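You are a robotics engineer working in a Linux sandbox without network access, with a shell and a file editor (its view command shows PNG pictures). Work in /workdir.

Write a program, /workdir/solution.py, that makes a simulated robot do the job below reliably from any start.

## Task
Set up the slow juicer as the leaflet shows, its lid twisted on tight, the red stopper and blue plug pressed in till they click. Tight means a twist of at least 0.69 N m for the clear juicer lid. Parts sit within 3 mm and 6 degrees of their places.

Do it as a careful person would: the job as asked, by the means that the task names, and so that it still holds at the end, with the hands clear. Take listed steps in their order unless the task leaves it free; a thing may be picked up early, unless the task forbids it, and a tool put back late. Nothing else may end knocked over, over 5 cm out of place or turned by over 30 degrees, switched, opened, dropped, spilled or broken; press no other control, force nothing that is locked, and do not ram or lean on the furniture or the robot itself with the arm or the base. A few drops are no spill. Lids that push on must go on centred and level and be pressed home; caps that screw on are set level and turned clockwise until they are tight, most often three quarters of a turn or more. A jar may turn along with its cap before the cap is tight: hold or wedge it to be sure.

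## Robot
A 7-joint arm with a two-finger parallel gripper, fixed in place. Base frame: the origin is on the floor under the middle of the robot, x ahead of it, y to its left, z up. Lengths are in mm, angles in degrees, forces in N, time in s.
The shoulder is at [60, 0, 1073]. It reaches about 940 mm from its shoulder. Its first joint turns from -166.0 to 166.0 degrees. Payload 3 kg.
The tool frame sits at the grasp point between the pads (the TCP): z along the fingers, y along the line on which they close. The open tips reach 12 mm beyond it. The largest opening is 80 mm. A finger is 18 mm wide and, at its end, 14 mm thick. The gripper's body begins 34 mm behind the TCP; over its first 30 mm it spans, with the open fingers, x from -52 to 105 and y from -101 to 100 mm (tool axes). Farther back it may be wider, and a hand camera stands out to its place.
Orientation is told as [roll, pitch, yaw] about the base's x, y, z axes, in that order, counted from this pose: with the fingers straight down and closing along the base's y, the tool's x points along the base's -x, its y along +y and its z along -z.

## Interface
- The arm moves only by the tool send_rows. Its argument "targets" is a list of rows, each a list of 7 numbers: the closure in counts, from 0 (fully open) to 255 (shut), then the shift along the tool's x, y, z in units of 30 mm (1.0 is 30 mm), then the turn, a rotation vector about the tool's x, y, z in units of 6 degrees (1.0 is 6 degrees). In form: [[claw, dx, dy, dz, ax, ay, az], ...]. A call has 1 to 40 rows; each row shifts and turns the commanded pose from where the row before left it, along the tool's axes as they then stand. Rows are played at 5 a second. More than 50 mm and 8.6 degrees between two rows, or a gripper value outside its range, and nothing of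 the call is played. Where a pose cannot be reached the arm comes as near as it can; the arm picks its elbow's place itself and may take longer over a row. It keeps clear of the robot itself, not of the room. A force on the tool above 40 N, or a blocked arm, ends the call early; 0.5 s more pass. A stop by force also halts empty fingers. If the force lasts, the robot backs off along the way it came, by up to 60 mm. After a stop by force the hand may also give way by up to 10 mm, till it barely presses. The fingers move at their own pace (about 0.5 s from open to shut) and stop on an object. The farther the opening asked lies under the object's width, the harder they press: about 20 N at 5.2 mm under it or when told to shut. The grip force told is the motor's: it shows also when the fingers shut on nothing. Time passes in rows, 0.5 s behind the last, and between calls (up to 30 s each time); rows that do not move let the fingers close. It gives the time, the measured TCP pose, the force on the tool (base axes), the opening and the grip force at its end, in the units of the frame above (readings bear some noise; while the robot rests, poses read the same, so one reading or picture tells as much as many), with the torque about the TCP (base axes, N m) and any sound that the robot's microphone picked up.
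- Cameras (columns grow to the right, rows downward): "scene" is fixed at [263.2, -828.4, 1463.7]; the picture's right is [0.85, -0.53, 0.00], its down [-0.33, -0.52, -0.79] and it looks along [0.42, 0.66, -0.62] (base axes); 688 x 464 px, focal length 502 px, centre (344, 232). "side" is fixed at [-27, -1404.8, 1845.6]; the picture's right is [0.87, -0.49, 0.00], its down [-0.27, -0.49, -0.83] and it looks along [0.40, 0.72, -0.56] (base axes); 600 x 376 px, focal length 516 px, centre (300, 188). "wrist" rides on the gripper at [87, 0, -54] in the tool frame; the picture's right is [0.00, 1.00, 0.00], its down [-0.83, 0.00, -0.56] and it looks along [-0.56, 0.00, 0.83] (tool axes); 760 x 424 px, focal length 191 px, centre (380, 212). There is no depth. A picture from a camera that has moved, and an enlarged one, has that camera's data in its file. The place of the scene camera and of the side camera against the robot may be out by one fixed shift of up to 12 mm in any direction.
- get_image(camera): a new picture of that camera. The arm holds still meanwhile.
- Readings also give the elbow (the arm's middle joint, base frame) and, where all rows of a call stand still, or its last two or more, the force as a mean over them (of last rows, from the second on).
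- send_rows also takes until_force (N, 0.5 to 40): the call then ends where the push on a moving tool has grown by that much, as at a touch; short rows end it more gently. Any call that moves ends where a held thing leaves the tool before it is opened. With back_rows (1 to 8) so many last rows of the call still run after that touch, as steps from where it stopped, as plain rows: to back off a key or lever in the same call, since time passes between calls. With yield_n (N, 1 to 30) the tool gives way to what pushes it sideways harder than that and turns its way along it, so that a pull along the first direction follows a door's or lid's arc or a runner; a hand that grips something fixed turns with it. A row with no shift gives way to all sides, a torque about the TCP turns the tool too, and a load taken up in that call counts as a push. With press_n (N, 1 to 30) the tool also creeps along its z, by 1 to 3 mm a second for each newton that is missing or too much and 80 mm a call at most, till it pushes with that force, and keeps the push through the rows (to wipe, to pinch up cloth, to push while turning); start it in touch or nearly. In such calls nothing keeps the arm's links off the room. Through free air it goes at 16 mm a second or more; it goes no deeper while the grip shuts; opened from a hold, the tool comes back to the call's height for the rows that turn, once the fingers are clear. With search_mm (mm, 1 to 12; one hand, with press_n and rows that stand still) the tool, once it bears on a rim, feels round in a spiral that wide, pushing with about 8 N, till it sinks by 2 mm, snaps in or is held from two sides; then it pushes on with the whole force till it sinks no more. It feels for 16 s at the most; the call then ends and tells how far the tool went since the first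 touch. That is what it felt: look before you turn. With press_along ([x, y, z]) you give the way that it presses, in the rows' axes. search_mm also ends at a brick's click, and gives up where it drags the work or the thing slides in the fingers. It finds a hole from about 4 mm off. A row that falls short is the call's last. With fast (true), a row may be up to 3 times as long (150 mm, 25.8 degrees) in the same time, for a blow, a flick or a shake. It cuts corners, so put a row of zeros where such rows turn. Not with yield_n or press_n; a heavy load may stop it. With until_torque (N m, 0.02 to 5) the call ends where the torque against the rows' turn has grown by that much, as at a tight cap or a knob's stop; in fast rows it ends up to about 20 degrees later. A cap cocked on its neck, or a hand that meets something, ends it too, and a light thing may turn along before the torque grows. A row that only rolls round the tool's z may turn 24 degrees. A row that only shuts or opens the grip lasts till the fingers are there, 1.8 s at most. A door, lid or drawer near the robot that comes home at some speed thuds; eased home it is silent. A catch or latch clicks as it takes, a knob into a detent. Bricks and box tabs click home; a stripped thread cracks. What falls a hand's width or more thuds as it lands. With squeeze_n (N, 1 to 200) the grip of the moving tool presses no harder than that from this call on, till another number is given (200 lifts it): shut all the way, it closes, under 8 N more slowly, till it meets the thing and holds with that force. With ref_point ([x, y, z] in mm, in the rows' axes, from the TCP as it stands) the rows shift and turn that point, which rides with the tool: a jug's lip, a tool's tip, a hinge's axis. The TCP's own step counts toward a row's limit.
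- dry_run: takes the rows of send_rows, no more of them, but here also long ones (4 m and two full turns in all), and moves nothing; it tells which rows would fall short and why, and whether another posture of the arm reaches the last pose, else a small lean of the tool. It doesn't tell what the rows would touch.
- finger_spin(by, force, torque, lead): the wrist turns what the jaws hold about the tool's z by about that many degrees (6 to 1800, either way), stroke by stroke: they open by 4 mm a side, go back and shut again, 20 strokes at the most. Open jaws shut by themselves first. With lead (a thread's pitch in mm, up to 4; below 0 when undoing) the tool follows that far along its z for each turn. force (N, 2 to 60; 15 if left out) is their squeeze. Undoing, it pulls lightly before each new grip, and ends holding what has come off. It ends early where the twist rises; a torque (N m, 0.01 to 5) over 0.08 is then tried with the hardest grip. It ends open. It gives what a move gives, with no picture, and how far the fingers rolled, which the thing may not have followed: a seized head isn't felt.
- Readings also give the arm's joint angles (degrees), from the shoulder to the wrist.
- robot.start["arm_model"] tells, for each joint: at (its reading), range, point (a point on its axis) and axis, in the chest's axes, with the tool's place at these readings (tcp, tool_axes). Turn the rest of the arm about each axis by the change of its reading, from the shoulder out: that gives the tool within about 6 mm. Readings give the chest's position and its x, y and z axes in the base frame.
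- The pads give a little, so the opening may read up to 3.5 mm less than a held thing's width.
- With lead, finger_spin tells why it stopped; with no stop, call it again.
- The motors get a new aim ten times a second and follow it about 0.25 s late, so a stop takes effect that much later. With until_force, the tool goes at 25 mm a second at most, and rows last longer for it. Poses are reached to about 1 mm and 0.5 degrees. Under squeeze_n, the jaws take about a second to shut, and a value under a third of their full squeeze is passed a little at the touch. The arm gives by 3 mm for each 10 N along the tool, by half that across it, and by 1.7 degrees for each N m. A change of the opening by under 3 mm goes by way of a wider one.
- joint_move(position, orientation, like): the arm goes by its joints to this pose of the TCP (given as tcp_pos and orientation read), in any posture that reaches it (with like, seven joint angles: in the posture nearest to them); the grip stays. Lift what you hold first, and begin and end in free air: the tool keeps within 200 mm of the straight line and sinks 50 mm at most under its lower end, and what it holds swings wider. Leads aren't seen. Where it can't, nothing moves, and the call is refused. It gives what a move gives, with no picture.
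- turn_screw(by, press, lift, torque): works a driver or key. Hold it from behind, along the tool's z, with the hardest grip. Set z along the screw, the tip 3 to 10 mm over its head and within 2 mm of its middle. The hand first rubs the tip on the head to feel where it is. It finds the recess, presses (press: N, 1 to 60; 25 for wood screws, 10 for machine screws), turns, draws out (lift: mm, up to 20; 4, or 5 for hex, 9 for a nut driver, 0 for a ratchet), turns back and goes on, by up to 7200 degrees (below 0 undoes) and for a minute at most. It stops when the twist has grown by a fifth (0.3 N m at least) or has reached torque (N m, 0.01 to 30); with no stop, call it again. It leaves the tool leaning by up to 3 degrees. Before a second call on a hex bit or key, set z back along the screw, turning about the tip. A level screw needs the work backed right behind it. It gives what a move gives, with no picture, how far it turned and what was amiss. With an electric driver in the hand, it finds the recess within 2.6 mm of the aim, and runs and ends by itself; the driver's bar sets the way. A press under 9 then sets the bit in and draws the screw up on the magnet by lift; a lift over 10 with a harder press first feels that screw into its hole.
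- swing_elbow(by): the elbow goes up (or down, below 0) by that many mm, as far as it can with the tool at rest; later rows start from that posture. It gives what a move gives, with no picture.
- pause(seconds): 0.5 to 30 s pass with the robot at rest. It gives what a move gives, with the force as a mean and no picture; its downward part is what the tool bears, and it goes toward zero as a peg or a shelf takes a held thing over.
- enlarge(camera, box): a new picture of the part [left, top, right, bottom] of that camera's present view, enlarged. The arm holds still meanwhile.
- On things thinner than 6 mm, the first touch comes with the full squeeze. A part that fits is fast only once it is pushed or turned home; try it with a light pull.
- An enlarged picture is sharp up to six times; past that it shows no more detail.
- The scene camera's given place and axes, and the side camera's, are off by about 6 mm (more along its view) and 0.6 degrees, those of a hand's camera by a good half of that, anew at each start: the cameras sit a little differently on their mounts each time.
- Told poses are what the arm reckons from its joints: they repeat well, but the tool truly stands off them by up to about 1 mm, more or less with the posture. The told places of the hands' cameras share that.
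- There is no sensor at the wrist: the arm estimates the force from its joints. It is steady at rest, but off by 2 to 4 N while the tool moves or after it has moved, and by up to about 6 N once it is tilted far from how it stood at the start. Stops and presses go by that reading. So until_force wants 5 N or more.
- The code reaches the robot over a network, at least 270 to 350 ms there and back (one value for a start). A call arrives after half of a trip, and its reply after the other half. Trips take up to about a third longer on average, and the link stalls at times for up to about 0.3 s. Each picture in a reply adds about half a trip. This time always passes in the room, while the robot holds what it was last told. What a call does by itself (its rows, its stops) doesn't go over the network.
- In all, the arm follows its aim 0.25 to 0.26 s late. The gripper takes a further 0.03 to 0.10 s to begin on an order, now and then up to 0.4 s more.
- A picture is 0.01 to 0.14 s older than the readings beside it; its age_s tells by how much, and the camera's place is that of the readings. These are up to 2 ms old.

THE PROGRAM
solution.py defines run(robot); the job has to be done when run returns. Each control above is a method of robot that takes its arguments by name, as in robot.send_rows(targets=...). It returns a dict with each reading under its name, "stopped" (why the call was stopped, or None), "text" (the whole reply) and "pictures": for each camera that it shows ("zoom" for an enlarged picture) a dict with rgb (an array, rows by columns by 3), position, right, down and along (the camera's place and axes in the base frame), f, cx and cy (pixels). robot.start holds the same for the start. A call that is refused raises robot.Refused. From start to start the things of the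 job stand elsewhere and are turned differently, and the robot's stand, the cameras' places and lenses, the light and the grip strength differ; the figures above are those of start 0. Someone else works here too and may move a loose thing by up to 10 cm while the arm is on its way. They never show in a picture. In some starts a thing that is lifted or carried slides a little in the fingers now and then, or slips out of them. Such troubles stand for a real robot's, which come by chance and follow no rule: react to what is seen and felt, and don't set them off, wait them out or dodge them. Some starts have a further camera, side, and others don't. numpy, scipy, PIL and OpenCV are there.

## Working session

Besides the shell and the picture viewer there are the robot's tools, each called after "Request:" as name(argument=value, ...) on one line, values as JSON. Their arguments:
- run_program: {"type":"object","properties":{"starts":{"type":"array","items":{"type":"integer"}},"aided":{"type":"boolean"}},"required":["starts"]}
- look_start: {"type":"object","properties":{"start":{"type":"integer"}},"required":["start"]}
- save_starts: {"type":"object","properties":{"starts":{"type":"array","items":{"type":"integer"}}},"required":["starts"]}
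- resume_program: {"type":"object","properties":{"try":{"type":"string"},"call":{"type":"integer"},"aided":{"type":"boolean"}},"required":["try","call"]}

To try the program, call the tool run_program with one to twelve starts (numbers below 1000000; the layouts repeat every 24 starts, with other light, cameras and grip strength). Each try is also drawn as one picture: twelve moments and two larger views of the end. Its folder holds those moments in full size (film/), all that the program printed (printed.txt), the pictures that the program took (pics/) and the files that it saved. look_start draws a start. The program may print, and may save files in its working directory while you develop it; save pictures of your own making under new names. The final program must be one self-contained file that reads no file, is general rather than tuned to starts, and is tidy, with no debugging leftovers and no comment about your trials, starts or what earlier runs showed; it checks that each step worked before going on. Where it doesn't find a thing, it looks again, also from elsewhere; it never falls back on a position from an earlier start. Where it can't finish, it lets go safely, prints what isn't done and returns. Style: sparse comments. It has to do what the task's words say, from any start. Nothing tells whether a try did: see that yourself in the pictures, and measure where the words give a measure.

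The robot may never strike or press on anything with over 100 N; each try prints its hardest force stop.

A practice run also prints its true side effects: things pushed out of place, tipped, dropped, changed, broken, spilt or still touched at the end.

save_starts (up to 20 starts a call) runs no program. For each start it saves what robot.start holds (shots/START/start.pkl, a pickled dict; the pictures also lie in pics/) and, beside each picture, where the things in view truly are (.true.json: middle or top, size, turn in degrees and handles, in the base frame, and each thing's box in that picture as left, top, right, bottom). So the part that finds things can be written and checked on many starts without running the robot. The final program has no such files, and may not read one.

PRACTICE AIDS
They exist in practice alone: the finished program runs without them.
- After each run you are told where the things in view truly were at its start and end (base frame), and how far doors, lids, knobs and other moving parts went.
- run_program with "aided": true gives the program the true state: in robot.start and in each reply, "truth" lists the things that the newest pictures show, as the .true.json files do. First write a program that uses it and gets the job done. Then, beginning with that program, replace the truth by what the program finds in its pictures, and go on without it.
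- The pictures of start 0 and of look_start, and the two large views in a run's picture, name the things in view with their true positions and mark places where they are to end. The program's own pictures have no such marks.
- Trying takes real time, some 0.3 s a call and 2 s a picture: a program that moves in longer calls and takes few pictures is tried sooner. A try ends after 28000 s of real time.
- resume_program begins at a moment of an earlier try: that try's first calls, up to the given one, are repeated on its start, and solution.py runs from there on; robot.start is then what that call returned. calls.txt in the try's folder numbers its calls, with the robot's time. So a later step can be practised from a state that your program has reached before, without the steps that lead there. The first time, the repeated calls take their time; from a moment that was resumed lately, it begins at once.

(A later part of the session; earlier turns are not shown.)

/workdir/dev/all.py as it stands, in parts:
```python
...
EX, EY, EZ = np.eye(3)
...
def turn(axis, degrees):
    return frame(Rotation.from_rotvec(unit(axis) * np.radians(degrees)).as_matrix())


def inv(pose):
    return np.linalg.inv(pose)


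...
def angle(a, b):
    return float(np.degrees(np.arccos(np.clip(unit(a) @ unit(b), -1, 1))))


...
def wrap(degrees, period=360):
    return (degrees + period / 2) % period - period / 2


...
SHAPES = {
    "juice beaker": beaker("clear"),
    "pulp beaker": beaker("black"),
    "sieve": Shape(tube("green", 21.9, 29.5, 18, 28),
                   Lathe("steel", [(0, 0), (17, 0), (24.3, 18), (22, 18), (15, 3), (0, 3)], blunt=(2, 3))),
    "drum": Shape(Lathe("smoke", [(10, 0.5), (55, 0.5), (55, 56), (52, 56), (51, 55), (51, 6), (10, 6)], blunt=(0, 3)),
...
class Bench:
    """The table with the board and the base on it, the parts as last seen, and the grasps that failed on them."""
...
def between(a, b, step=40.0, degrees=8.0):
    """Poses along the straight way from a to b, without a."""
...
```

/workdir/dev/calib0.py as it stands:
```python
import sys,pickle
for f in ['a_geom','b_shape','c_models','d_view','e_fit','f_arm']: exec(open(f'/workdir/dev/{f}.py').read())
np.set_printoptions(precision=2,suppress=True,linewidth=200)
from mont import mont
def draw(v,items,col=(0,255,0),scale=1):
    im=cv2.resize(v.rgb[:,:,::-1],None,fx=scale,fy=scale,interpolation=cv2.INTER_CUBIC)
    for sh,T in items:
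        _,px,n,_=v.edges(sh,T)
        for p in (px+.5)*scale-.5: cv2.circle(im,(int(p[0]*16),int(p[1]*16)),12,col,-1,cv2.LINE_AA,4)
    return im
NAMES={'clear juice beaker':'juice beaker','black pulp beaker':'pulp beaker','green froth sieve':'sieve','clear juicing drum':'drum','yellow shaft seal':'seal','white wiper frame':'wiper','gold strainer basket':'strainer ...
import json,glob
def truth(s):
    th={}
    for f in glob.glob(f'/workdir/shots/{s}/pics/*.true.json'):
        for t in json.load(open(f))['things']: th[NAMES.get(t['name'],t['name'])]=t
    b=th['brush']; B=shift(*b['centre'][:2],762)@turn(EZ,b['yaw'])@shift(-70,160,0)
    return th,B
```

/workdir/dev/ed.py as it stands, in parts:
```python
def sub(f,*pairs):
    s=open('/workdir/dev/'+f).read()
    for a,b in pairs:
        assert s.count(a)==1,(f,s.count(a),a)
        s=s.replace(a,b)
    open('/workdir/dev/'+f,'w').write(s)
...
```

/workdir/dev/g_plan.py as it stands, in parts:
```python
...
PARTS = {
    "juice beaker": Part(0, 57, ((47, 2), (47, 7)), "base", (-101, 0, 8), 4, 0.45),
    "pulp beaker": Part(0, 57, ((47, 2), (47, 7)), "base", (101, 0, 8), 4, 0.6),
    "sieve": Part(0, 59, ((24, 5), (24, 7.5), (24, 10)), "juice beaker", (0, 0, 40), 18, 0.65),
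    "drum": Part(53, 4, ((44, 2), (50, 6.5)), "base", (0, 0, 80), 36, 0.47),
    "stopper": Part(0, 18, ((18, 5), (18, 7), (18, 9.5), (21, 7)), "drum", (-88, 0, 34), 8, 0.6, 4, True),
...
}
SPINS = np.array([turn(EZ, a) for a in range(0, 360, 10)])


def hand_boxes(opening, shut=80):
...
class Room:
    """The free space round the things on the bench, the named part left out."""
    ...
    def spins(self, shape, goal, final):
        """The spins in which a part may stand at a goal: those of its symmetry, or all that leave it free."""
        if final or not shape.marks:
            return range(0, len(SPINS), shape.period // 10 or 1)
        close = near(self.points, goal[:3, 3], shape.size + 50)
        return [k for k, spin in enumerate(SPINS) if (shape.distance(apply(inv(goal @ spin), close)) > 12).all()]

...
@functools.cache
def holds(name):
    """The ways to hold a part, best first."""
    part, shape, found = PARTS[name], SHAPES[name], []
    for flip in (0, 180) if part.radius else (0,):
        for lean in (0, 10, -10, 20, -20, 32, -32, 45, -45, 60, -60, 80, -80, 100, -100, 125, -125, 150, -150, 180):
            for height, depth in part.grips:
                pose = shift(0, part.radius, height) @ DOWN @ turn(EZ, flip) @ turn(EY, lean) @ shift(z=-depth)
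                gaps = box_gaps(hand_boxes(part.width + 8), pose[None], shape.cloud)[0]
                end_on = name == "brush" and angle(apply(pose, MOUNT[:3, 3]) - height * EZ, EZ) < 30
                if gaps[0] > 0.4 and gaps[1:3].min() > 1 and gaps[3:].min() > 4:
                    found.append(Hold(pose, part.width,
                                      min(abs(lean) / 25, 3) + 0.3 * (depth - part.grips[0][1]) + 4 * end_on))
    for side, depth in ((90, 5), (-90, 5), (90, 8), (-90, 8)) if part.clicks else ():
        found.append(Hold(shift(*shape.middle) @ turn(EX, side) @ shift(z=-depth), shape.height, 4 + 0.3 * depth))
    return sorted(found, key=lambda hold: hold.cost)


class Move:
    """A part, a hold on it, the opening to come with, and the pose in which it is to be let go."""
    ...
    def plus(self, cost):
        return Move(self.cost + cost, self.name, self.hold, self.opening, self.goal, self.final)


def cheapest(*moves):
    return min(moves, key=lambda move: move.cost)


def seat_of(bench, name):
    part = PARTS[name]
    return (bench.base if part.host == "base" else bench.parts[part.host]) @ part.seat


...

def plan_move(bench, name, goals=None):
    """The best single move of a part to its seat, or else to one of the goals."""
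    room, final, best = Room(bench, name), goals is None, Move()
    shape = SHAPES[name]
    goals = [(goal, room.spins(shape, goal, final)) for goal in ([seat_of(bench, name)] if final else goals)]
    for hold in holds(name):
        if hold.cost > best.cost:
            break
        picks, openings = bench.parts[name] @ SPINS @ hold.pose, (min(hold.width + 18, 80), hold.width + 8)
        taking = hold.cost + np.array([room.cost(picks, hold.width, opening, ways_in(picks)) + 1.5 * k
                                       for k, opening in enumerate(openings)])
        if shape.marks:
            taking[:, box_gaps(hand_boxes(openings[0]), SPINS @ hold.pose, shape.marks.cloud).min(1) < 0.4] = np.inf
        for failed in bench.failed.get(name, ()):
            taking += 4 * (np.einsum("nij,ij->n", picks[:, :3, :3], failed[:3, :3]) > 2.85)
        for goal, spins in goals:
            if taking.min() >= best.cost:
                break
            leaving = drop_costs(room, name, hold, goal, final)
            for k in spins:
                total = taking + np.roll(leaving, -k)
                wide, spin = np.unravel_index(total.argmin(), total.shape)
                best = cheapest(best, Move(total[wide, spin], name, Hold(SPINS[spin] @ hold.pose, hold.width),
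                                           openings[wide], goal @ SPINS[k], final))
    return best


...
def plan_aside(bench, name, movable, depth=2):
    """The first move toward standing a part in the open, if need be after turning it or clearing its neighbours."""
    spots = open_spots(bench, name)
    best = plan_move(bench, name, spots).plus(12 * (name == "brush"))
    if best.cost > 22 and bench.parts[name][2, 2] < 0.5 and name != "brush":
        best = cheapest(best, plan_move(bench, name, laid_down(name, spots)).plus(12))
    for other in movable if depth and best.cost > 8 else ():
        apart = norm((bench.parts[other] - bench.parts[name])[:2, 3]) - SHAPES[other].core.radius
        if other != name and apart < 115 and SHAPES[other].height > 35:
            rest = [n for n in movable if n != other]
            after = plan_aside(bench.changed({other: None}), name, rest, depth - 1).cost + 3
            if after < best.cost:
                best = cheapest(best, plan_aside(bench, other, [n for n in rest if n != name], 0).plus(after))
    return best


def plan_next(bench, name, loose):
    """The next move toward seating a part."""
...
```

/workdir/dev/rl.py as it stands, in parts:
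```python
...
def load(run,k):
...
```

```bash
cd /workdir/dev && sed -n 1,270p h_job.py
```

```text
# ---------------------------------------------------------------- the job

FINDING_ORDER = ["brush", "hopper", "sieve", "strainer", "auger", "seal", "plug", "stopper", "wiper", "lid", "drum",
                 "pulp beaker", "pusher", "juice beaker"]
LID_TRAVEL, LID_TORQUES = 2.3, (0.95, 0.85, 0.75, 0.75)
PROBES = ((0, 0), (2.5, 0), (-2.5, 0), (0, 2.5), (0, -2.5), (5, 0), (-5, 0))


class Trouble(Exception):
    """A step did not go as planned and may be tried again."""


class Stuck(Exception):
    """The job cannot go on."""


def facing(point, distance, yaw, lean=(0, 0), off=15):
    """A tool pose whose camera sees a point from a distance, off degrees from the way of the fingers."""
    tool = aimed((0, 0, 0), yaw, lean)
    ray = np.array([-np.sin(np.radians(off)), 0, np.cos(np.radians(off))])
    return moved(tool, point - tool[:3, :3] @ (distance * ray + MOUNT[:3, 3]))


def around(shape, pose, margin):
    cloud = apply(pose, shape.hull)
    return (cloud[:, None] + margin * np.vstack([np.eye(3), -np.eye(3)])).reshape(-1, 3)


def mismatch(shape, a, b):
    """How many mm and degrees two poses of a shape differ by; a round shape's spin does not count."""
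    spin = abs(wrap(heading((inv(a) @ b)[:3, 0]), shape.period)) if shape.period else 0
    return norm(apply(a, shape.middle) - apply(b, shape.middle)), max(angle(a[:3, 2], b[:3, 2]), spin)


class Eyes:
    """Moves the hand about the bench and keeps track of what is where."""

    def __init__(self, robot):
        self.robot, self.arm, self.bench = robot, Arm(robot), None
        self.loose, self.held, self.in_hand, self.touched = list(PARTS), None, None, False
        self.last_seen, self.clues, self.handled = {}, [], None

    def look(self, points=None):
        view = self.arm.look(points)
        view.hand = [(hand_shape(self.arm.width), self.arm.tool)]
        dbg_meta(self, view)  #D
        return view

    def look_wide(self):
        view = View(self.robot.get_image(camera="wrist")["pictures"]["wrist"], self.arm.tool, self.arm.mount)
        view.screens = view.hand = [(hand_shape(self.arm.width), self.arm.tool)]
        return view

    def travel(self, goal):
        load = self.held and (SHAPES[self.held], self.in_hand)
        arrived = self.arm.follow(plan_route(self.arm.tool, goal, Room(self.bench, self.held), self.arm.width, load))
        dbg("  travel err", dbg_pose(self.arm.tool, goal), "strain", float(strain(goal)), "elbow", np.array(self.arm.reply["elbow"]) - posture(self.arm.tool)[5], self.arm.reply["joint angles"])  #D
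        if not arrived or norm(self.arm.tool[:3, 3] - goal[:3, 3]) > 8:
            raise Trouble("the arm did not get where it was sent")

    def approach(self, goal, slack=2.5):
        """Goes slowly to a pose among the parts."""
        if self.arm.feel(goal, 5, 9, slack) > slack + 1:
            raise Trouble("the hand met something on its way")

    def overlook(self, x, y=-100, height=330, yaw=0, points=None):
        """A picture of the bench from above a place in the base's frame."""
        base = self.bench.base
        self.travel(within_reach(aimed(apply(base, (np.clip(x, -430, 430), y, height)), heading(base[:3, 1]) + yaw), 22))
        self.arm.straighten()
        return self.look(points)

    def spot_base(self):
        """A first pose of the base, from the start's pictures or else from a look round."""
        pictures = self.robot.start["pictures"]
        sets = [View(pictures["wrist"])], [View(p) for camera, p in pictures.items() if camera != "wrist"]
        for views in sets:
            yield find_base(views), sets[0] + sets[1]
        for way in (0, 45, -45):
            self.arm.go(aimed(apply(turn(EZ, way), (450, 0, 100)) + SHOULDER, way))
            views = [self.look_wide()]
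            yield find_base(views), views

    def learn_bench(self):
        """Finds the base and calibrates the hand camera on it."""
        needed = 0.52
        for fit, wide in self.spot_base():
            dbg("base guess", fit and fit.score)  #D
            if fit is None or fit.score < 0.25:
                continue
            base = fit.pose
            self.bench = Bench(base, find_leaflet(base, wide).pose)
            outward, views = heading(base[:3, 3] - SHOULDER), []
            for yaw, distance, off in ((-95, 300, 12), (0, 260, 35), (95, 300, 12), (180, 300, 4)):
                self.travel(within_reach(facing(apply(base, 60 * EZ), distance, outward + yaw, off=off), 22))
                views.append(self.look(around(BASE, base, 10)))
            for _ in range(2):
                base, mount = calibrate(base, views)
                dbg("base", base[:3, 3], heading(base[:3, 0]), "mount", mount[:3, 3], Fit(BASE, base, views, 1.5).scores)  #D
                if Fit(BASE, base, views, 1.5).score > needed:
                    self.bench.base, self.arm.mount = base, mount
                    return views
            needed -= 0.05
        raise Stuck("the motor base was not found")

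    def survey(self):
        views = []
        for x in (-400, -200, 0, 200, 400):
            views.append(self.overlook(x))
            if x == 200:
                fit = find_leaflet(self.bench.base, [self.look_wide()])
                if fit.score > 0.3:
                    self.bench.leaflet = fit.pose
                dbg("leaflet", fit.score, dbg_pose(fit.pose, self.bench.base))  #D
        return views

    def locate(self, name, views, centre=None, half=150, needed=0.55, closer=False):
        """Searches the pictures for a loose part, near a centre or everywhere, and notes its place.

        With closer, a weak find is followed up with enlarged pictures from two sides.
        """
        shape, bench, usual = SHAPES[name], self.bench, PARTS[name].usual
        if centre is None:
            spots = apply(bench.base, [(x, y, 0) for x in range(-500, 501, 100) for y in range(-220, 200, 100)])
        else:
            spots = centre + grid(half - 50, 100)
        known = bench.parts.get(name, bench.base @ BRUSH_STAND if name == "brush" else None)
        kept = None if known is None else Fit(shape, known, bench.screen(views, name), 3, RESTING)
        fits = [kept]
        if kept is None or kept.score < 0.55 * usual:
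            fits.append(bench.search(name, views, spots, 50))
            if name == self.handled:
                fits.append(self.fit_near(name, seat_of(bench, name), views))
            if max((f.score for f in fits if f), default=0) < 0.8 * usual:
                fits.append(bench.search(name, views, spots, 50, thorough=True))
        best = max((f for f in fits if f), default=None,
                   key=lambda f: f.score * (1.25 if f is kept else 1 if f.pose[2, 2] > 0.7 else 0.8))
        dbg("locate", name, [f and round(f.score, 2) for f in fits], best and dbg_pose(best.pose, bench.base))  #D
        if best and best.score > needed * usual:
            bench.parts[name] = best.pose
            return True
        if best and best.score > 0.3 * usual and closer:
            spot = apply(best.pose, shape.middle)
            x, y, _ = bench.local(spot)
            views = [self.overlook(x + dx, np.clip(y, -180, 0), 280, points=around(shape, best.pose, 60))
                     for dx in (-70, 70)]
            return self.locate(name, views, spot, 50, needed)
        return False

    def find_all(self, views):
        for name in FINDING_ORDER:
            if name not in self.bench.parts:
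                self.locate(name, views)
        for v in views[-5:]: dbg_view("survey", v, self.bench.things())  #D

    def lose(self, name, spot, clues=()):
        self.bench.parts.pop(name, None)
        self.last_seen[name], self.clues = spot, list(clues)

    def find(self, name):
        """Looks for a part whose place is not known: near where it was, then everywhere, then from elsewhere."""
        spot, views = self.last_seen.pop(name, None), self.clues
        self.clues = []
        if spot is not None:
            x = self.bench.local(spot)[0]
            views += [self.overlook(x - 90), self.overlook(x + 90)]
            if self.locate(name, views, spot, needed=0.75, closer=True):
                return
        views += self.survey()
        if self.locate(name, views, needed=0.7, closer=True):
            return
        views += [self.overlook(x, -60, 300, 80 * np.sign(x)) for x in (400, 150, -150, -400)]
        if not self.locate(name, views, closer=True):
            raise Stuck(f"the {name} was not found")

    def review(self, name):
        """Looks over a part's surroundings and notes what has been moved since it was last seen."""
        bench = self.bench
        x = bench.local(bench.parts[name][:3, 3])[0]
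        views, doubtful = [self.overlook(x)], []
        for other in self.loose:
            if other != "brush" and other in bench.parts and abs(bench.local(bench.parts[other][:3, 3])[0] - x) < 280:
                fit = Fit(SHAPES[other], bench.parts[other], bench.screen(views, other), 3, RESTING)
                dbg("    check", other, fit.score / PARTS[other].usual, fit.seen[0])  #D
                if fit.seen[0] > 0.6 and fit.score < 0.55 * PARTS[other].usual:
                    doubtful.append(other)
        if doubtful:
            views.append(self.overlook(x - 150 * np.sign(x)))
            for other in doubtful:
                self.locate(other, views, bench.parts[other][:3, 3], needed=0.7)
            dbg_view("review", views[0], bench.things())  #D

    def confirm(self, name, views, reach):
        """Refines a loose part's pose, if the newest picture bears it out."""
        shape, pose = SHAPES[name], self.bench.parts[name]
        standing = name == "brush" and pose[2, 2] > 0.95
        offsets = grid(10, 2)
        scores = rough_scores(shape, pose, offsets, self.bench.screen(views, name)[-1:], 1.5)
        fits = [self.bench.settle(shape, Fit(shape, start, views, reach, RESTING if standing else None), views)
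                for start in (pose, moved(pose, offsets[scores.argmax()]))]
        fit = fits[fits[1].score > 1.15 * fits[0].score]
        dbg("  confirm", name, fit.scores / PARTS[name].usual, fit.seen, dbg_pose(fit.pose, pose)); dbg_view(name, views[-1], [(shape, fit.pose)])  #D
        if fit.seen[-1] > 0.25 and fit.scores[-1] < 0.62 * PARTS[name].usual:
            self.lose(name, pose[:3, 3], views[-1:])
            raise Trouble(f"the {name} is not where it was")
        self.bench.parts[name] = fit.pose
        if max(mismatch(shape, fit.pose, pose)) > 8:
            raise Trouble(f"the {name} has shifted")

    def see_in_hand(self, view):
        """Notes how the held part lies in the fingers, which it may have slid in."""
        shape, tool = SHAPES[self.held], self.arm.tool
        pose, views = tool @ self.in_hand, self.bench.screen([view], self.held)
        lever = tool[:3, 3] - apply(pose, shape.middle)
        kept = Fit(shape, pose, views, 3, springs([2, 0.5, 2], [2, 4, 2], tool[:3, :3], lever))
        offsets, options = grid(18, 2)[:, [0, 2, 1]] @ tool[:3, :3].T, []
        for tilt in range(-36, 37, 4):
            option = tool @ turn(EY, tilt) @ self.in_hand
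            scores = rough_scores(shape, option, offsets, views, 1.5)
            options.append((scores.max(), moved(option, offsets[scores.argmax()])))
        fits = [Fit(shape, option, views, 3, springs([5, 0.7, 5], [3, 8, 3], tool[:3, :3], lever))
                for _, option in sorted(options, key=lambda o: -o[0])[:3]]
        slid = max(fits, key=lambda f: f.score)
        best = slid if slid.score > 1.15 * kept.score + 0.03 else kept
        dbg("  in hand", kept.score, slid.score, best.seen, "tool", inv(tool)[:3, :3] @ (best.pose - pose)[:3, 3], dbg_pose(best.pose, pose), "SLID" * (best is slid))  #D
        self.in_hand = inv(tool) @ best.pose

    def see_brush_tip(self, view):
        """Notes how the brush has slid along itself or, once a touch has told that, swung in the fingers."""
        tool = self.arm.tool
        front = 3.6 * unit(apply(inv(tool @ self.in_hand), view.eye) * [1, 1, 0])
        heights = np.arange(-7.75, 8, 0.5)

        def worth(in_hand):
            rows, columns, _ = view.cells(apply(tool @ in_hand, front + heights[:, None] * EZ))
            return view.colour("orange")[rows, columns] @ np.sign(heights) / len(heights)
        steps = sorted(np.arange(-25, 25, 0.25), key=abs)
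        best = max((turn(EY, s) @ self.in_hand if self.touched else self.in_hand @ shift(z=s) for s in steps), key=worth)
        dbg("  tip", self.touched, worth(best), dbg_pose(best, self.in_hand))  #D
        if worth(best) > 0.3:
            self.in_hand = best

    def brush_beside_socket(self):
        """True if the brush's handle shows in front of its socket."""
        seat = seat_of(self.bench, "brush")
        view = self.look(around(SHAPES["brush"], seat, 10))
        rows, columns, _ = view.cells(apply(seat, np.arange(6, 18)[:, None] * EZ))
        dbg("  beside", view.colour("orange")[rows, columns].mean())  #D
        return view.colour("orange")[rows, columns].mean() > 0.5

    def see_host(self, name, view):
        """The small shift of a part's host against its noted pose, as seen from close by."""
        host, bench = PARTS[name].host, self.bench
        shape, pose = (BASE, bench.base) if host == "base" else (SHAPES[host], bench.parts[host])
        bench.screen([view], host, name, also=[(SHAPES[name], self.arm.tool @ self.in_hand)])
        fit = Fit(shape, pose, [view], 2, springs([0.6, 0.6, 0.1], [0.1, 0.1, 0.3]))
        dbg("  host", fit.score, fit.seen, dbg_pose(fit.pose, pose)); dbg_view(name + " hover", view, [(shape, fit.pose), (SHAPES[name], self.arm.tool @ self.in_hand)])  #D
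        return fit.pose @ inv(pose)

    def fit_near(self, name, seat, views):
        """The best fit of a part that may also be perched over its seat."""
        shape, options = SHAPES[name], []
        fit = Fit(shape, seat, views, 3, springs(0.7, 5, lever=-shape.middle) if name == "brush" else springs(5, 5))
        offsets = np.vstack([grid(8, 4) + z * EZ for z in range(0, PARTS[name].entry + 6, 3)])
        for lean in [np.eye(4)] + [turn(axis, tilt) for axis in ring(1, 8) for tilt in (8, 18)]:
            scores = rough_scores(shape, seat @ lean, offsets, views, 2.0)
            options.append((scores.max(), moved(seat @ lean, offsets[scores.argmax()])))
        other = max((Fit(shape, pose, views, 4) for _, pose in sorted(options, key=lambda o: -o[0])[:4]),
                    key=lambda f: f.score)
        return other if other.score > (1.6 if name == "brush" else 1.15) * fit.score else fit
```

```bash
cd /workdir/dev && sed -n 271,560p h_job.py; cat z_debug.py
```

```text
    def see_seated(self, name, seat, most_mm=3.2, most_degrees=5.5):
        """True if a part sits in its seat, looking also from elsewhere if in doubt; its pose is noted as seen."""
        shape, bench, usual = SHAPES[name], self.bench, PARTS[name].usual
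        views = bench.screen([self.look(around(shape, seat, 14))], name)
        fit = Fit(shape, seat, views, 3, springs(5, 5))
        mm, degrees = mismatch(shape, fit.pose, seat)
        dbg("  seated", name, fit.score / usual, fit.seen, dbg_pose(fit.pose, seat)); dbg_view(name + " seated", views[0], [(shape, fit.pose)])  #D
        if mm > 0.7 * most_mm or degrees > 0.65 * most_degrees or fit.score < 0.75 * usual or name == "brush":
            views.append(self.overlook(1.6 * bench.local(seat[:3, 3])[0], points=around(shape, seat, 25)))
            fit = self.fit_near(name, seat, bench.screen(views, name))
            mm, degrees = mismatch(shape, fit.pose, seat)
            dbg("  seated again", name, fit.scores / usual, dbg_pose(fit.pose, seat)); dbg_view(name + " again", views[1], [(shape, fit.pose)])  #D
        if fit.seen.max() > 0.25 and fit.score < 0.45 * usual:
            self.lose(name, seat[:3, 3], views)
            return False
        if mm > most_mm or degrees > most_degrees:
            bench.parts[name] = fit.pose
            return False
        spin = heading((inv(seat) @ fit.pose)[:3, 0]) if shape.period else 0
        bench.parts[name] = moved(seat, (fit.pose - seat)[:3, 3] * [1, 1, 0]) @ turn(EZ, spin)
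        return True


class Job(Eyes):
    """Takes the parts one by one and seats them."""

    def check_grip(self, width):
        if self.arm.width < max(width - 6, 1.2):
            name, self.held = self.held, None
            self.lose(name, self.arm.tool[:3, 3])
            raise Trouble(f"the {name} is not in the fingers")

    def take(self, move):
        name, arm, bench, hold = move.name, self.arm, self.bench, move.hold
        shape, back = SHAPES[name], hold.pose @ shift(z=-45)
        near = bench.parts[name] @ back
        arm.set_claw(move.opening)
        self.travel(within_reach(moved(near, max(BOARD + 150 - near[2, 3], 40) * EZ)))
        views = [self.look(around(shape, bench.parts[name], 40))]
        self.confirm(name, views, 4)
        bench.failed[name] = [*bench.failed.get(name, ()), bench.parts[name] @ hold.pose]
        self.approach(bench.parts[name] @ back, 6)
        views.append(self.look(around(shape, bench.parts[name], 10)))
        self.confirm(name, views, 3)
        grasp = bench.parts[name] @ hold.pose
        arm.go(grasp @ shift(z=-35))
        self.approach(grasp)
        dbg("  grasp err", dbg_pose(arm.tool, grasp))  #D
        self.in_hand = inv(arm.tool) @ bench.parts[name]
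        self.in_hand = shift(y=-(self.in_hand @ hold.pose)[1, 3]) @ self.in_hand
        arm.grip(0)
        if abs(arm.width - hold.width + 1) > 4 or arm.width < 1.2:
            arm.grip(move.opening)
            raise Trouble(f"the fingers did not close well on the {name}")
        self.held, self.handled, self.touched = name, name if move.final else None, False
        arm.heard = ""
        bench.failed[name].pop()
        arm.go(moved(arm.tool, 35 * EZ), 12)
        self.check_grip(hold.width)

    def hover(self, move):
        """Brings the held part over its goal, which is chosen anew if the part has slid."""
        name, arm, bench, shape = move.name, self.arm, self.bench, SHAPES[move.name]
        for _ in range(4):
            above = moved(move.goal, (PARTS[name].entry * move.final + 15) * EZ)
            try:
                self.travel(above @ inv(self.in_hand))
            finally:
                self.check_grip(move.hold.width)
            view = self.look(np.vstack([around(shape, above, 14), around(shape, move.goal, 15)]))
            (self.see_brush_tip if name == "brush" else self.see_in_hand)(view)
            pose = arm.tool @ self.in_hand
            if norm((pose - above)[:2, 3]) < 5 and mismatch(shape, pose, above)[1] < 4:
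                return move, self.see_host(name, view) @ move.goal if move.final else move.goal
            hold = Hold(inv(self.in_hand), move.hold.width)
            again = plan_drop(bench, name, hold, None if move.final else [move.goal])
            move = again if again.name else self.way_to_park(hold)
        raise Trouble(f"the {name} does not stay put in the fingers")

    def way_to_park(self, hold):
        spots = open_spots(self.bench, self.held)
        move = plan_drop(self.bench, self.held, hold, spots)
        if not move.name:
            move = plan_drop(self.bench, self.held, hold, laid_down(self.held, spots))
        if not move.name:
            carried = (self.arm.tool @ self.in_hand)[:3, :3]
            low = (SHAPES[self.held].hull @ carried.T)[:, 2].min()
            move = Move(0, self.held, hold, 80, frame(carried, spots[0][:3, 3] - low * EZ))
        return move

    def insert(self, name, goal, probes):
        """Lowers the held part into its seat, trying to the sides if it bears on something higher up."""
        arm, entry, slack = self.arm, PARTS[name].entry, 12 if name == "brush" else 4.5
        across = turn(EZ, heading(arm.tool[:3, 1]) - 90)[:3, :2]
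        for probe in probes:
            end = moved(goal @ inv(self.in_hand), across @ probe)
            over = moved(end, (entry + 5) * EZ)
            arm.go(moved(arm.tool, max(over[2, 3] - arm.tool[2, 3], 0) * EZ), 10)
            arm.go(over, 10)
            left = arm.feel(moved(end, -slack * EZ), 2, 7, 2 * slack) - slack
            dbg("  down", probe, dbg_pose(arm.tool @ self.in_hand, goal))  #D
            if name == "auger" and slack < left < 20:
                left = self.wiggle_down(end)
            if name == "brush" and (left > slack or self.brush_beside_socket()):
                self.in_hand, self.touched = self.in_hand @ shift(z=(entry if left > slack else -2) - left), True
            elif left < slack or arm.width < 1.2:
                return True
        return False

    def wiggle_down(self, end):
        """Turns the auger to and fro under a light push until its bore takes the shaft; gives the mm still to go."""
        arm = self.arm
        for degrees in (36, -72):
            axis = (arm.tool @ self.in_hand)[:3, 3]
            turns = [twisted(arm.tool, np.r_[0, 0, 0, np.radians(a) * EZ], axis) for a in np.linspace(0, degrees, 19)[1:]]
            arm.follow(turns, press_n=7, press_along=[float(v) for v in -arm.tool[2, :3]], until_torque=0.25)
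            dbg("  wiggle", degrees, arm.tool[2, 3] - end[2, 3])  #D
            if arm.tool[2, 3] < end[2, 3] + 12:
                return arm.feel(moved(arm.tool, (end[2, 3] - 4 - arm.tool[2, 3]) * EZ), 2, 7, 6) - 4
        return arm.tool[2, 3] - end[2, 3]

    def set_in(self, name, goal):
        """Brings a tight part to the mouth of its seat, as a push through the grip would cock it or tip the drum."""
        end = moved(goal @ inv(self.in_hand), PARTS[name].proud * EZ)
        self.arm.go(moved(end, 10 * EZ), 5, until_force=12)
        self.arm.go(end, 1.5, until_force=10)
        dbg("  set in", dbg_pose(self.arm.tool @ self.in_hand, goal))  #D
        return self.arm.tool[2, 3] < end[2, 3] + 5

    def press_seal(self, seat):
        """Presses the seal flat with both fingertips if it hangs on the shaft."""
        arm, seal = self.arm, self.bench.parts.get("seal")
        if seal is None or norm((seal - seat)[:2, 3]) > 7:
            return False
        end = aimed(apply(seat, 24 * EZ), heading(seat[:3, 3] - SHOULDER))
        arm.set_claw(21)
        self.travel(moved(end, 45 * EZ))
        arm.feel(moved(end, -5 * EZ), 2, 9, 6.5)
        dbg("  press seal", arm.tool[2, 3] - end[2, 3])  #D
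        arm.go(moved(end, 45 * EZ), 10)
        return self.see_seated("seal", seat)

    def press_home(self, name):
        """Presses a stopper in with one fingertip while the other keeps the drum from tipping."""
        arm, bench, seat = self.arm, self.bench, seat_of(self.bench, name)
        top, pairs, home = apply(seat, SHAPES[name].height * EZ), [], False
        for way in (-70, 70):
            rim = apply(bench.parts["drum"] @ turn(EZ, heading(PARTS[name].seat[:3, 3]) + way), (53, 0, 58))
            pairs += [(aimed((top + rim) / 2 + 12 * EZ, heading(rim - top) + flip), norm(rim - top) - 14)
                      for flip in (-90, 90)]
        room = Room(bench, name)
        end, opening = min(pairs, key=lambda p: strain(p[0]) - room.gaps(p[0][None], p[1])[0, 3:].min() / 20)
        arm.set_claw(opening)
        self.travel(moved(end, 25 * EZ))
        for force in (17, 24, 30):
            if "snap" not in arm.heard:
                arm.go(moved(end, 9 * EZ), 8)
                arm.go(moved(end, -force * EZ), 1, until_force=force)
                home = arm.tool[2, 3] < end[2, 3] + 0.3
                dbg("  click", force, arm.heard, arm.tool[2, 3] - end[2, 3], arm.force)  #D
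                arm.go(moved(end, 9 * EZ), 3)
        arm.go(moved(end, 40 * EZ), 15)
        bench.parts[name] = seat
        if not self.see_seated("drum", seat_of(bench, "drum")):
            self.loose.insert(0, "drum")
        return "snap" in arm.heard or home and self.see_seated(name, seat)

    def release(self, width):
        arm, name = self.arm, self.held
        self.bench.parts[name], self.held = arm.tool @ self.in_hand, None
        arm.grip(width + 8)
        arm.go(arm.tool @ shift(z=-45), 12)

    def put(self, move):
        """Carries out the second half of a move; True if the part now sits in its seat."""
        name, arm = move.name, self.arm
        for attempt in range(5):
            move, goal = self.hover(move)
            if not move.final:
                arm.feel(moved(goal @ inv(self.in_hand), -4 * EZ), 2, 6, 9)
                break
            done = self.set_in(name, goal) if PARTS[name].proud else self.insert(name, goal, PROBES[:1 + 2 * attempt])
            self.check_grip(move.hold.width)
            if done:
                break
            arm.go(moved(arm.tool, (goal[2, 3] + PARTS[name].entry + 15 - (arm.tool @ self.in_hand)[2, 3]) * EZ), 5)
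            if attempt == 3:
                move = self.way_to_park(Hold(inv(self.in_hand), move.hold.width))
        self.check_grip(move.hold.width)
        self.release(move.hold.width)
        return move.final and self.finish(name, move.goal)

    def finish(self, name, seat):
        """Checks a part that has been let go at its seat and makes it fast; True if all is well."""
        if PARTS[name].clicks:
            standing = "snap" in self.arm.heard or self.see_seated(name, moved(seat, PARTS[name].proud * EZ), 6, 12)
            return standing and self.press_home(name)
        if name == "seal":
            return self.see_seated(name, seat, 2, 3.5) or self.press_seal(seat)
        return self.see_seated(name, seat, 5 if name == "brush" else 3.2) and (name != "lid" or self.tighten_lid())

    def tighten_lid(self):
        """Turns the lid clockwise by its chute until the wrist feels the twist asked for."""
        arm, lid = self.arm, self.bench.parts["lid"]
        grasp = aimed(apply(lid, 78 * EZ), heading(lid[:3, 3] - SHOULDER) + 165)
        arm.set_claw(66)
        for torque in LID_TORQUES:
            self.travel(grasp @ shift(z=-45))
            self.approach(grasp)
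            arm.grip(0)
            arm.nudge(-1.5 * EZ)
            before, rest = arm.tool, arm.reply["torque"][2]
            arm.play([(0, 0, 0.1, 0, 0, 5)] * 40, until_torque=torque)
            tight = "torque" in str(arm.reply["stopped"])
            dbg("  twist", torque, tight, wrap(heading(before[:3, 0]) - heading(arm.tool[:3, 0]) - 150) + 150, arm.reply["torque"][2] - rest, arm.heard)  #D
            arm.grip(66)
            arm.go(arm.tool @ shift(z=-45), 12)
            if tight:
                return self.see_seated("lid", moved(lid, -LID_TRAVEL * EZ))
        raise Trouble("the lid does not get tight")

    def recover(self):
        """Frees the hand after a step has failed."""
        arm = self.arm
        with contextlib.suppress(Trouble, self.robot.Refused):
            if self.held:
                self.put(self.way_to_park(Hold(inv(self.in_hand), arm.width + 1)))
        if self.held:
            arm.feel(moved(arm.tool, (TABLE - arm.tool[2, 3]) * EZ), 5, 7, 1)
            self.release(arm.width)
        elif arm.tool[2, 3] < BOARD + 280:
            arm.go(arm.tool @ shift(z=-35), 10, until_force=15)

    def work_on(self, name):
        """Makes one move toward seating a part; True once it is seated."""
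        if name not in self.bench.parts:
            self.find(name)
            seat = seat_of(self.bench, name)
            if mismatch(SHAPES[name], self.bench.parts[name], seat)[0] < 8:
                return self.finish(name, seat)
        self.review(name)
        move = plan_next(self.bench, name, self.loose)
        dbg("MOVE", move.name, move.final, move.cost, move.name and angle(move.hold.pose[:3, 2], -EZ), move.opening, "t", _N[0])  #D
        if not move.name:
            self.lose(name, self.bench.parts[name][:3, 3])
            raise Trouble(f"the hand cannot get at the {name}")
        self.take(move)
        return self.put(move)

    def set_up(self):
        self.find_all(self.learn_bench() + self.survey())
        tries, reason = dict.fromkeys(PARTS, 0), None
        while self.loose:
            name = self.loose[0]
            tries[name] += 1
            if tries[name] > 12:
                raise Stuck(reason or f"the {name} does not go into its place")
            try:
                reason = None
                if self.work_on(name):
                    self.loose.remove(name)
            except (Trouble, self.robot.Refused) as trouble:
                reason = str(trouble)
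                dbg("TROUBLE", trouble, "t", _N[0])  #D
                self.recover()
        self.overlook(0)


def run(robot):
    job = Job(robot)
    try:
        job.set_up()
        print("The juicer is set up.")
    except (Stuck, Trouble, robot.Refused) as trouble:
        print(f"Stopped, as {trouble}. Not done: {', '.join(job.loose) or 'moving the hand clear'}.")


_LOG=open('log.txt','w'); _SHOTS=[]; _N=[0]
np.set_printoptions(precision=1,suppress=True,linewidth=200)
def dbg(*a):
    print(*[round(float(x),2) if isinstance(x,(float,np.floating)) else x for x in a],file=_LOG,flush=True)
def dbg_reply(arm,r):
    _N[0]=r.get('t',0)
    extra=[l for l in r.get('text','').split('\n') if l.strip() and not any(l.startswith(k) for k in ('t:','tcp_pos','orientation','ft_force','torque:','grip_width','gripper_force','joint angles','elbow','chest','joints allow'))]
    dbg('    .',r.get('t'),'p',r['tcp_pos'],'F',r['ft_force'],'T',r.get('torque'),'w',r['grip_width'],r['gripper_force'],'|',' / '.join(extra)[:300])
def dbg_pose(P,ref):
    q=inv(ref)@P
    return f"d={q[:3,3]} tilt={angle(q[:3,2],EZ):.1f} yaw={heading(q[:3,0]):.1f}"
def dbg_view(tag,v,items=()):
    import pickle
    im=v.rgb[:,:,::-1].copy()
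    for sh,T in items:
        for p in v.edges(sh,T)[1]: cv2.circle(im,(int(p[0]*16),int(p[1]*16)),12,(0,255,0),-1,cv2.LINE_AA,4)
    n=f"v{len(_SHOTS):03d}_{tag.replace(' ','_')}"; _SHOTS.append(n)
    cv2.imwrite(n+'.jpg',im,[1,85])
    dbg('  view',n,'#',getattr(v,'number',None))
_META=[]
def dbg_meta(job,v):
    import pickle
    _META.append(dict(tool=v.tool,mount=job.arm.mount,f=v.f,cx=v.centre[0]+.5,cy=v.centre[1]+.5,width=job.arm.width,held=job.held,in_hand=job.in_hand,t=_N[0],
        base=job.bench and job.bench.base,leaflet=job.bench and job.bench.leaflet,parts=job.bench and dict(job.bench.parts),loose=list(job.loose)))
    pickle.dump(_META,open('meta.pkl','wb')); v.number=len(_META)-1
def dbg_resume(robot,run,k):
    import pickle
    m=pickle.load(open(f'/workdir/runs/{run}/meta.pkl','rb'))[k]
    job=Job(robot); job.bench=Bench(m['base'],m['leaflet'],m['parts']); job.arm.mount=m['mount']; job.loose=m['loose']
    job.held,job.in_hand=m['held'],m['in_hand']; job.arm.claw=255. if m['held'] else 255*(1-job.arm.width/80)
    return job
def dbg_scene(robot,tag,point,half=60,cam='scene'):
    v=View(robot.get_image(camera=cam)['pictures'][cam]); x,y=v.project(np.array(point))[0]
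    z=robot.enlarge(camera=cam,box=[int(x-half),int(y-half*.67),int(x+half),int(y+half*.67)])['pictures']['zoom']
    dbg_view(tag,View(z))
```

```bash
cd /workdir && grep -v "^    \." runs/027*/log.txt | cut -c1-260
```

```text
  travel err d=[-0.2 -0.6 -0.2] tilt=0.3 yaw=-0.3 strain 0.0 elbow [ 36.2 -37.   -7.5] [21.2, 34.0, 28.6, 82.8, -17.2, 67.3, -156.0]
({'name': 'clear juicer lid', 'centre': [579.0, 480.0, 938.0], 'size': [119.0, 119.0, 96.0], 'yaw': -74.0, 'tilt': 0, 'foot_top_z': [890.0, 986.0]}, {'name': 'clear juicing drum', 'centre': [578.0, 481.0, 870.0], 'size': [206.0, 110.0, 56.0], 'yaw': -45.0, 'ti
STEP 30.0 T 0.24 F [-0.1  0.3  4.3] w 46.6 lid -104.0 [579.0, 480.0, 937.0] drum -45.0 
STEP 59.9 T 0.04 F [-1.6 -0.8  4. ] w 46.6 lid -134.0 [579.0, 480.0, 937.0] drum -46.0 
STEP 69.8 T 0.2 F [-2.1 -1.2  3.5] w 46.6 lid -144.0 [578.0, 480.0, 936.0] drum -48.0 
STEP 79.3 T 0.51 F [-1.4 -0.3  5.6] w 46.6 lid -154.0 [578.0, 480.0, 936.0] drum -48.0 
STEP 83.0 T 0.43 F [-1.4  0.5  4.6] w 46.6 lid -157.0 [578.0, 480.0, 936.0] drum -48.0 
STEP 86.8 T 0.59 F [-0.5  2.7  3.8] w 46.6 lid -161.0 [578.0, 480.0, 936.0] drum -48.0 
STEP 90.6 T 0.61 F [-1.1  1.2  4. ] w 46.6 lid -165.0 [578.0, 480.0, 936.0] drum -48.0 
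STEP 93.4 T 1.28 F [-0.8  0.7  4.4] w 46.6 lid -168.0 [578.0, 480.0, 936.0] drum -48.0 
STEP 97.4 T 1.3 F [-2.2 -1.8  3.6] w 47.3 lid -168.0 [578.0, 480.0, 936.0] drum -48.0 
STEP 101.9 T 0.96 F [-1.2 -0.8  4.7] w 47.7 lid -168.0 [578.0, 480.0, 936.0] drum -48.0 
STEP 106.0 T 0.89 F [-0.4  1.5  4.5] w 47.7 lid -168.0 [578.0, 480.0, 936.0] drum -48.0 
STEP 110.4 T 0.91 F [-1.9 -0.5  5.3] w 47.5 lid -168.0 [578.0, 480.0, 936.0] drum -48.0 
STEP 114.9 T 0.54 F [0.  2.9 6.9] w 47.1 lid -168.0 [578.0, 480.0, 936.0] drum -48.0 
STEP 119.3 T 0.21 F [-1.8  1.7  4.2] w 46.2 lid -168.0 [578.0, 480.0, 936.0] drum -48.0 
STEP 121.1 T 1.49 F [-2.4 -1.5  5.6] w 46.2 lid -168.0 [578.0, 480.0, 936.0] drum -48.0 
STEP 125.1 T 1.45 F [0.  0.9 6.3] w 46.9 lid -168.0 [578.0, 480.0, 936.0] drum -48.0 
STEP 129.8 T 1.41 F [1.9 1.3 5.7] w 47.5 lid -168.0 [578.0, 480.0, 936.0] drum -48.0 
STEP 134.0 T 1.09 F [-2.1 -0.5  5.6] w 47.7 lid -168.0 [578.0, 480.0, 936.0] drum -48.0 
```

```bash
cd /workdir && grep -h "twist" runs/02[0235]*/log.txt | cut -c1-100; cat dev/ed.py dev/rl.py dev/t33.py dev/t14.py
```

```text
  twist 0.95 True 102.9 0.21 snap
  twist 0.95 True 95.9 0.17 snap
  twist 0.95 True 119.4 -0.03 
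  twist 0.95 True 119.7 0.19 
  twist 0.95 True 93.3 0.22 
  twist 0.95 True 98.9 0.23 
  twist 0.95 True 95.5 0.07 
  twist 0.95 True 93.0 0.16 
  twist 0.95 True 132.5 -0.02 
  twist 0.95 True 106.6 0.07 
  twist 0.95 True 131.2 0.16 
  twist 0.95 True 93.9 0.12 
  twist 0.95 True 105.8 -0.08 
  twist 0.95 False 199.0 0.7 
  twist 0.85 True 172.8 -0.1 
  twist 0.95 True 100.7 -0.13 
  twist 0.95 True 112.0 0.06 
def sub(f,*pairs):
    s=open('/workdir/dev/'+f).read()
    for a,b in pairs:
        assert s.count(a)==1,(f,s.count(a),a)
        s=s.replace(a,b)
    open('/workdir/dev/'+f,'w').write(s)
def span(f,a,b,new):
    s=open('/workdir/dev/'+f).read(); assert s.count(a)==1,(s.count(a),a)
    i=s.index(a); j=s.index(b,i) if b else len(s); open('/workdir/dev/'+f,'w').write(s[:i]+new+s[j:])
from calib0 import *
exec(open('g_plan.py').read())
def load(run,k):
    run=glob.glob(f'/workdir/runs/{run}*')[0]
    m=pickle.load(open(run+'/meta.pkl','rb'))[k]
    f=sorted(glob.glob(run+'/pics/*zoom*.png'))[k]
    rgb=cv2.imread(f)[:,:,::-1]
    v=View(dict(rgb=rgb,f=m['f'],cx=m['cx'],cy=m['cy'],right=EX,down=EY,along=EZ,position=EZ),m['tool'],m['mount'])
    v.hand=[(hand_shape(m['width']),m['tool'])]
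    return v,m
from rl import *
import time
np.set_printoptions(precision=1)
M=pickle.load(open(glob.glob(f'/workdir/runs/{sys.argv[1]}*')[0]+'/meta.pkl','rb')); m=M[int(sys.argv[2])]; name=sys.argv[3]
bench=Bench(m['base'],m['leaflet'],m['parts']); B=m['base']
if len(sys.argv)>4: bench.parts[name]=M[int(sys.argv[4])]['parts'][name]
P=bench.parts[name]; q=inv(B)@P; print('B',q[:3,3],'axis',q[:3,2],m['loose'][:2])
room=Room(bench,name); rows=[]
for H in holds(name):
    own,hold=H.cost,H.pose
    picks=P@SPINS@hold; offs=ways_in(picks); path=np.repeat(picks[:,None],5,1); path[...,:3,3]+=offs
    ef=strain(path).max(1); g=room.gaps(path.reshape(-1,4,4),H.width+8,H.width).reshape(36,5,-1).min(1)
    viol=np.maximum(np.array([0.6, 1, 1, 1, 1, 1.5, 1.5, 3, 5])-g,0).sum(1)+20*np.maximum(ef-1,0)+100*(picks[:,2,2]>-0.1)
    k=viol.argmin(); rows.append((viol[k],own,angle(hold[:3,2],-EZ),angle(picks[k,:3,2],-EZ),ef[k],g[k],strain(path)[k],posture(picks[k])[:4],(inv(B)@picks[k])[:3,2]))
for r in sorted(rows,key=lambda r:r[0])[:6]: print('  viol %.1f own %.1f hold %.0f lean %.0f effort %.2f'%r[:5],r[5],r[6],np.array(r[7]),r[8])
t=time.time(); mv=plan_aside(bench,name,m['loose']); print(mv.cost,mv.name,time.time()-t)
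from calib0 import *
exec(open('g_plan.py').read())
import time,sys
def guess(name,t,B):
    sh=SHAPES[name]; T=turn(EZ,t['yaw']); best=None
    tilt=t.get('tilt',0)
    for a in (range(0,360,10) if tilt>3 else [0]):
        P=turn(EZ,a)@turn(EY,tilt)@turn(EZ,-a)@T; c=apply(P,sh.hull); P=moved(P,t['centre']-(c.min(0)+c.max(0))/2)
        c=apply(P,sh.cloud); e=abs((c[:,2]-Bench(B).ground(c)).min())
        if best is None or e<best[0]: best=e,P
    P=best[1]; c=apply(P,sh.cloud)
    return moved(P,-(c[:,2]-Bench(B).ground(c)).min()*EZ) if name!='brush' else B@shift(70,-160,0)
for s in map(int,sys.argv[1:]):
    th,B=truth(s); bench=Bench(B,pickle.load(open('leaf.pkl','rb'))[s]); o=[]; t0=time.time()
    for n in PARTS:
        if n in th: bench.parts[n]=guess(n,th[n],B)
    loose=list(PARTS)
    for n,p in PARTS.items():
        for k in range(6):
            if n not in bench.parts: break
            m=plan_next(bench,n,loose)
            if m.name is None: o.append(f'{n}:NONE'); break
            if not m.final or m.cost>5: o.append(f"{'' if m.final else '*'}{m.name[:6]}:{m.cost:.1f}/{angle(m.hold.pose[:3,2],-EZ):.0f}")
            if m.final: break
            bench.parts[m.name]=m.goal
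        bench.parts[n]=seat_of(bench,n); loose.remove(n)
    print(s,' '.join(o),round(time.time()-t0),flush=True)
```

```bash
cd /workdir/dev && python3 - <<'E'
from ed import *
sub('g_plan.py',
('''def holds(name):
    """The ways to hold a part, best first."""
    part, shape, found = PARTS[name], SHAPES[name], []
    for flip in (0, 180) if part.radius else (0,):
        for lean in (0, 10, -10, 20, -20, 32, -32, 45, -45, 60, -60, 80, -80, 100, -100, 125, -125, 150, -150, 180):
''','''def holds(name, fine=False):
    """The ways to hold a part, best first; fine gives the leans in between."""
    part, shape, found = PARTS[name], SHAPES[name], []
    leans = [a for a in range(4, 180, 4) if a not in LEANS] if fine else LEANS
    for flip in (0, 180) if part.radius else (0,):
        for lean in sorted({wrap(side * a) for a in leans for side in (1, -1)}, key=abs):
'''),
('''    for side, depth in ((90, 5), (-90, 5), (90, 8), (-90, 8)) if part.clicks else ():''',
 '''    for side, depth in ((90, 5), (-90, 5), (90, 8), (-90, 8)) if part.clicks and not fine else ():'''),
('''SPINS = np.array([turn(EZ, a) for a in range(0, 360, 10)])
''','''SPINS = np.array([turn(EZ, a) for a in range(0, 360, 10)])
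LEANS = (0, 10, 20, 32, 45, 60, 80, 100, 125, 150, 180)
'''),
('''def plan_move(bench, name, goals=None):
    """The best single move of a part to its seat, or else to one of the goals."""
    room, final, best = Room(bench, name), goals is None, Move()
    shape = SHAPES[name]
    goals = [(goal, room.spins(shape, goal, final)) for goal in ([seat_of(bench, name)] if final else goals)]
    for hold in holds(name):
''','''def plan_move(bench, name, goals=None, fine=False):
    """The best single move of a part to its seat, or else to one of the goals."""
    room, final, best = Room(bench, name), goals is None, Move()
    shape = SHAPES[name]
    goals = [(goal, room.spins(shape, goal, final)) for goal in ([seat_of(bench, name)] if final else goals)]
    for hold in holds(name, fine):
'''),
('''    best = plan_move(bench, name, spots).plus(12 * (name == "brush"))
''','''    best = plan_move(bench, name, spots)
    if best.cost > 22:
        best = cheapest(best, plan_move(bench, name, spots, fine=True))
    best = best.plus(12 * (name == "brush"))
'''))
sub('h_job.py',("(0.95, 0.85, 0.75, 0.75)","(1.05, 0.9, 0.8, 0.8)"))
E
cat > t34.py <<'E'
from rl import *
import time
M=pickle.load(open(glob.glob(f'/workdir/runs/{sys.argv[1]}*')[0]+'/meta.pkl','rb')); m=M[int(sys.argv[2])]
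bench=Bench(m['base'],m['leaflet'],m['parts']); loose=list(m['loose']); B=m['base']
for n in list(loose):
    for k in range(6):
        t=time.time(); mv=plan_next(bench,n,loose)
        print(n,'->',mv.name,mv.final,round(mv.cost,1),mv.name and round(angle(mv.hold.pose[:3,2],-EZ)),mv.name and (inv(B)@mv.goal)[:3,2:].T.round(1).tolist(),round(time.time()-t,1),flush=True)
        if mv.name is None or mv.final: break
        bench.parts[mv.name]=mv.goal
    bench.parts[n]=seat_of(bench,n); loose.remove(n)
E
python3 t34.py 025_start18 10
```

```text
juice beaker -> juice beaker True 2.0 10 [[-0.0, -0.0, 1.0], [-101.0, 0.0, 8.0]] 7.8
pulp beaker -> pulp beaker True 1.3 0 [[0.0, 0.0, 1.0], [101.0, 0.0, 8.0]] 0.4
sieve -> sieve True 2.8 0 [[0.0, 0.0, 1.0], [-101.0, 0.0, 48.0]] 0.6
drum -> drum True 0.9 0 [[0.0, 0.0, 1.0], [0.0, 0.0, 80.0]] 7.7
stopper -> stopper True 2.0 10 [[0.0, 0.0, 1.0], [-88.0, 0.0, 114.0]] 0.6
plug -> None False inf None None 4.8
seal -> seal True 4.8 0 [[0.0, 0.0, 1.0], [-0.0, 0.0, 86.0]] 2.0
wiper -> wiper True 1.9 0 [[0.0, 0.0, 1.0], [0.0, 0.0, 86.0]] 0.5
strainer -> strainer True 1.8 0 [[0.0, 0.0, 1.0], [0.0, 0.0, 86.0]] 0.6
auger -> auger True 1.1 0 [[0.0, 0.0, 1.0], [0.0, 0.0, 98.0]] 0.1
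lid -> lid True 1.5 10 [[-0.0, -0.0, 1.0], [0.0, 0.0, 128.3]] 0.2
hopper -> hopper True 5.6 45 [[0.0, 0.0, 1.0], [0.0, 0.0, 210.3]] 0.2
pusher -> pusher True 11.6 60 [[0.0, 0.0, 1.0], [0.0, 0.0, 190.3]] 0.8
brush -> brush True 7.0 45 [[-0.0, -0.0, 1.0], [68.0, -54.0, 8.0]] 1.0
```

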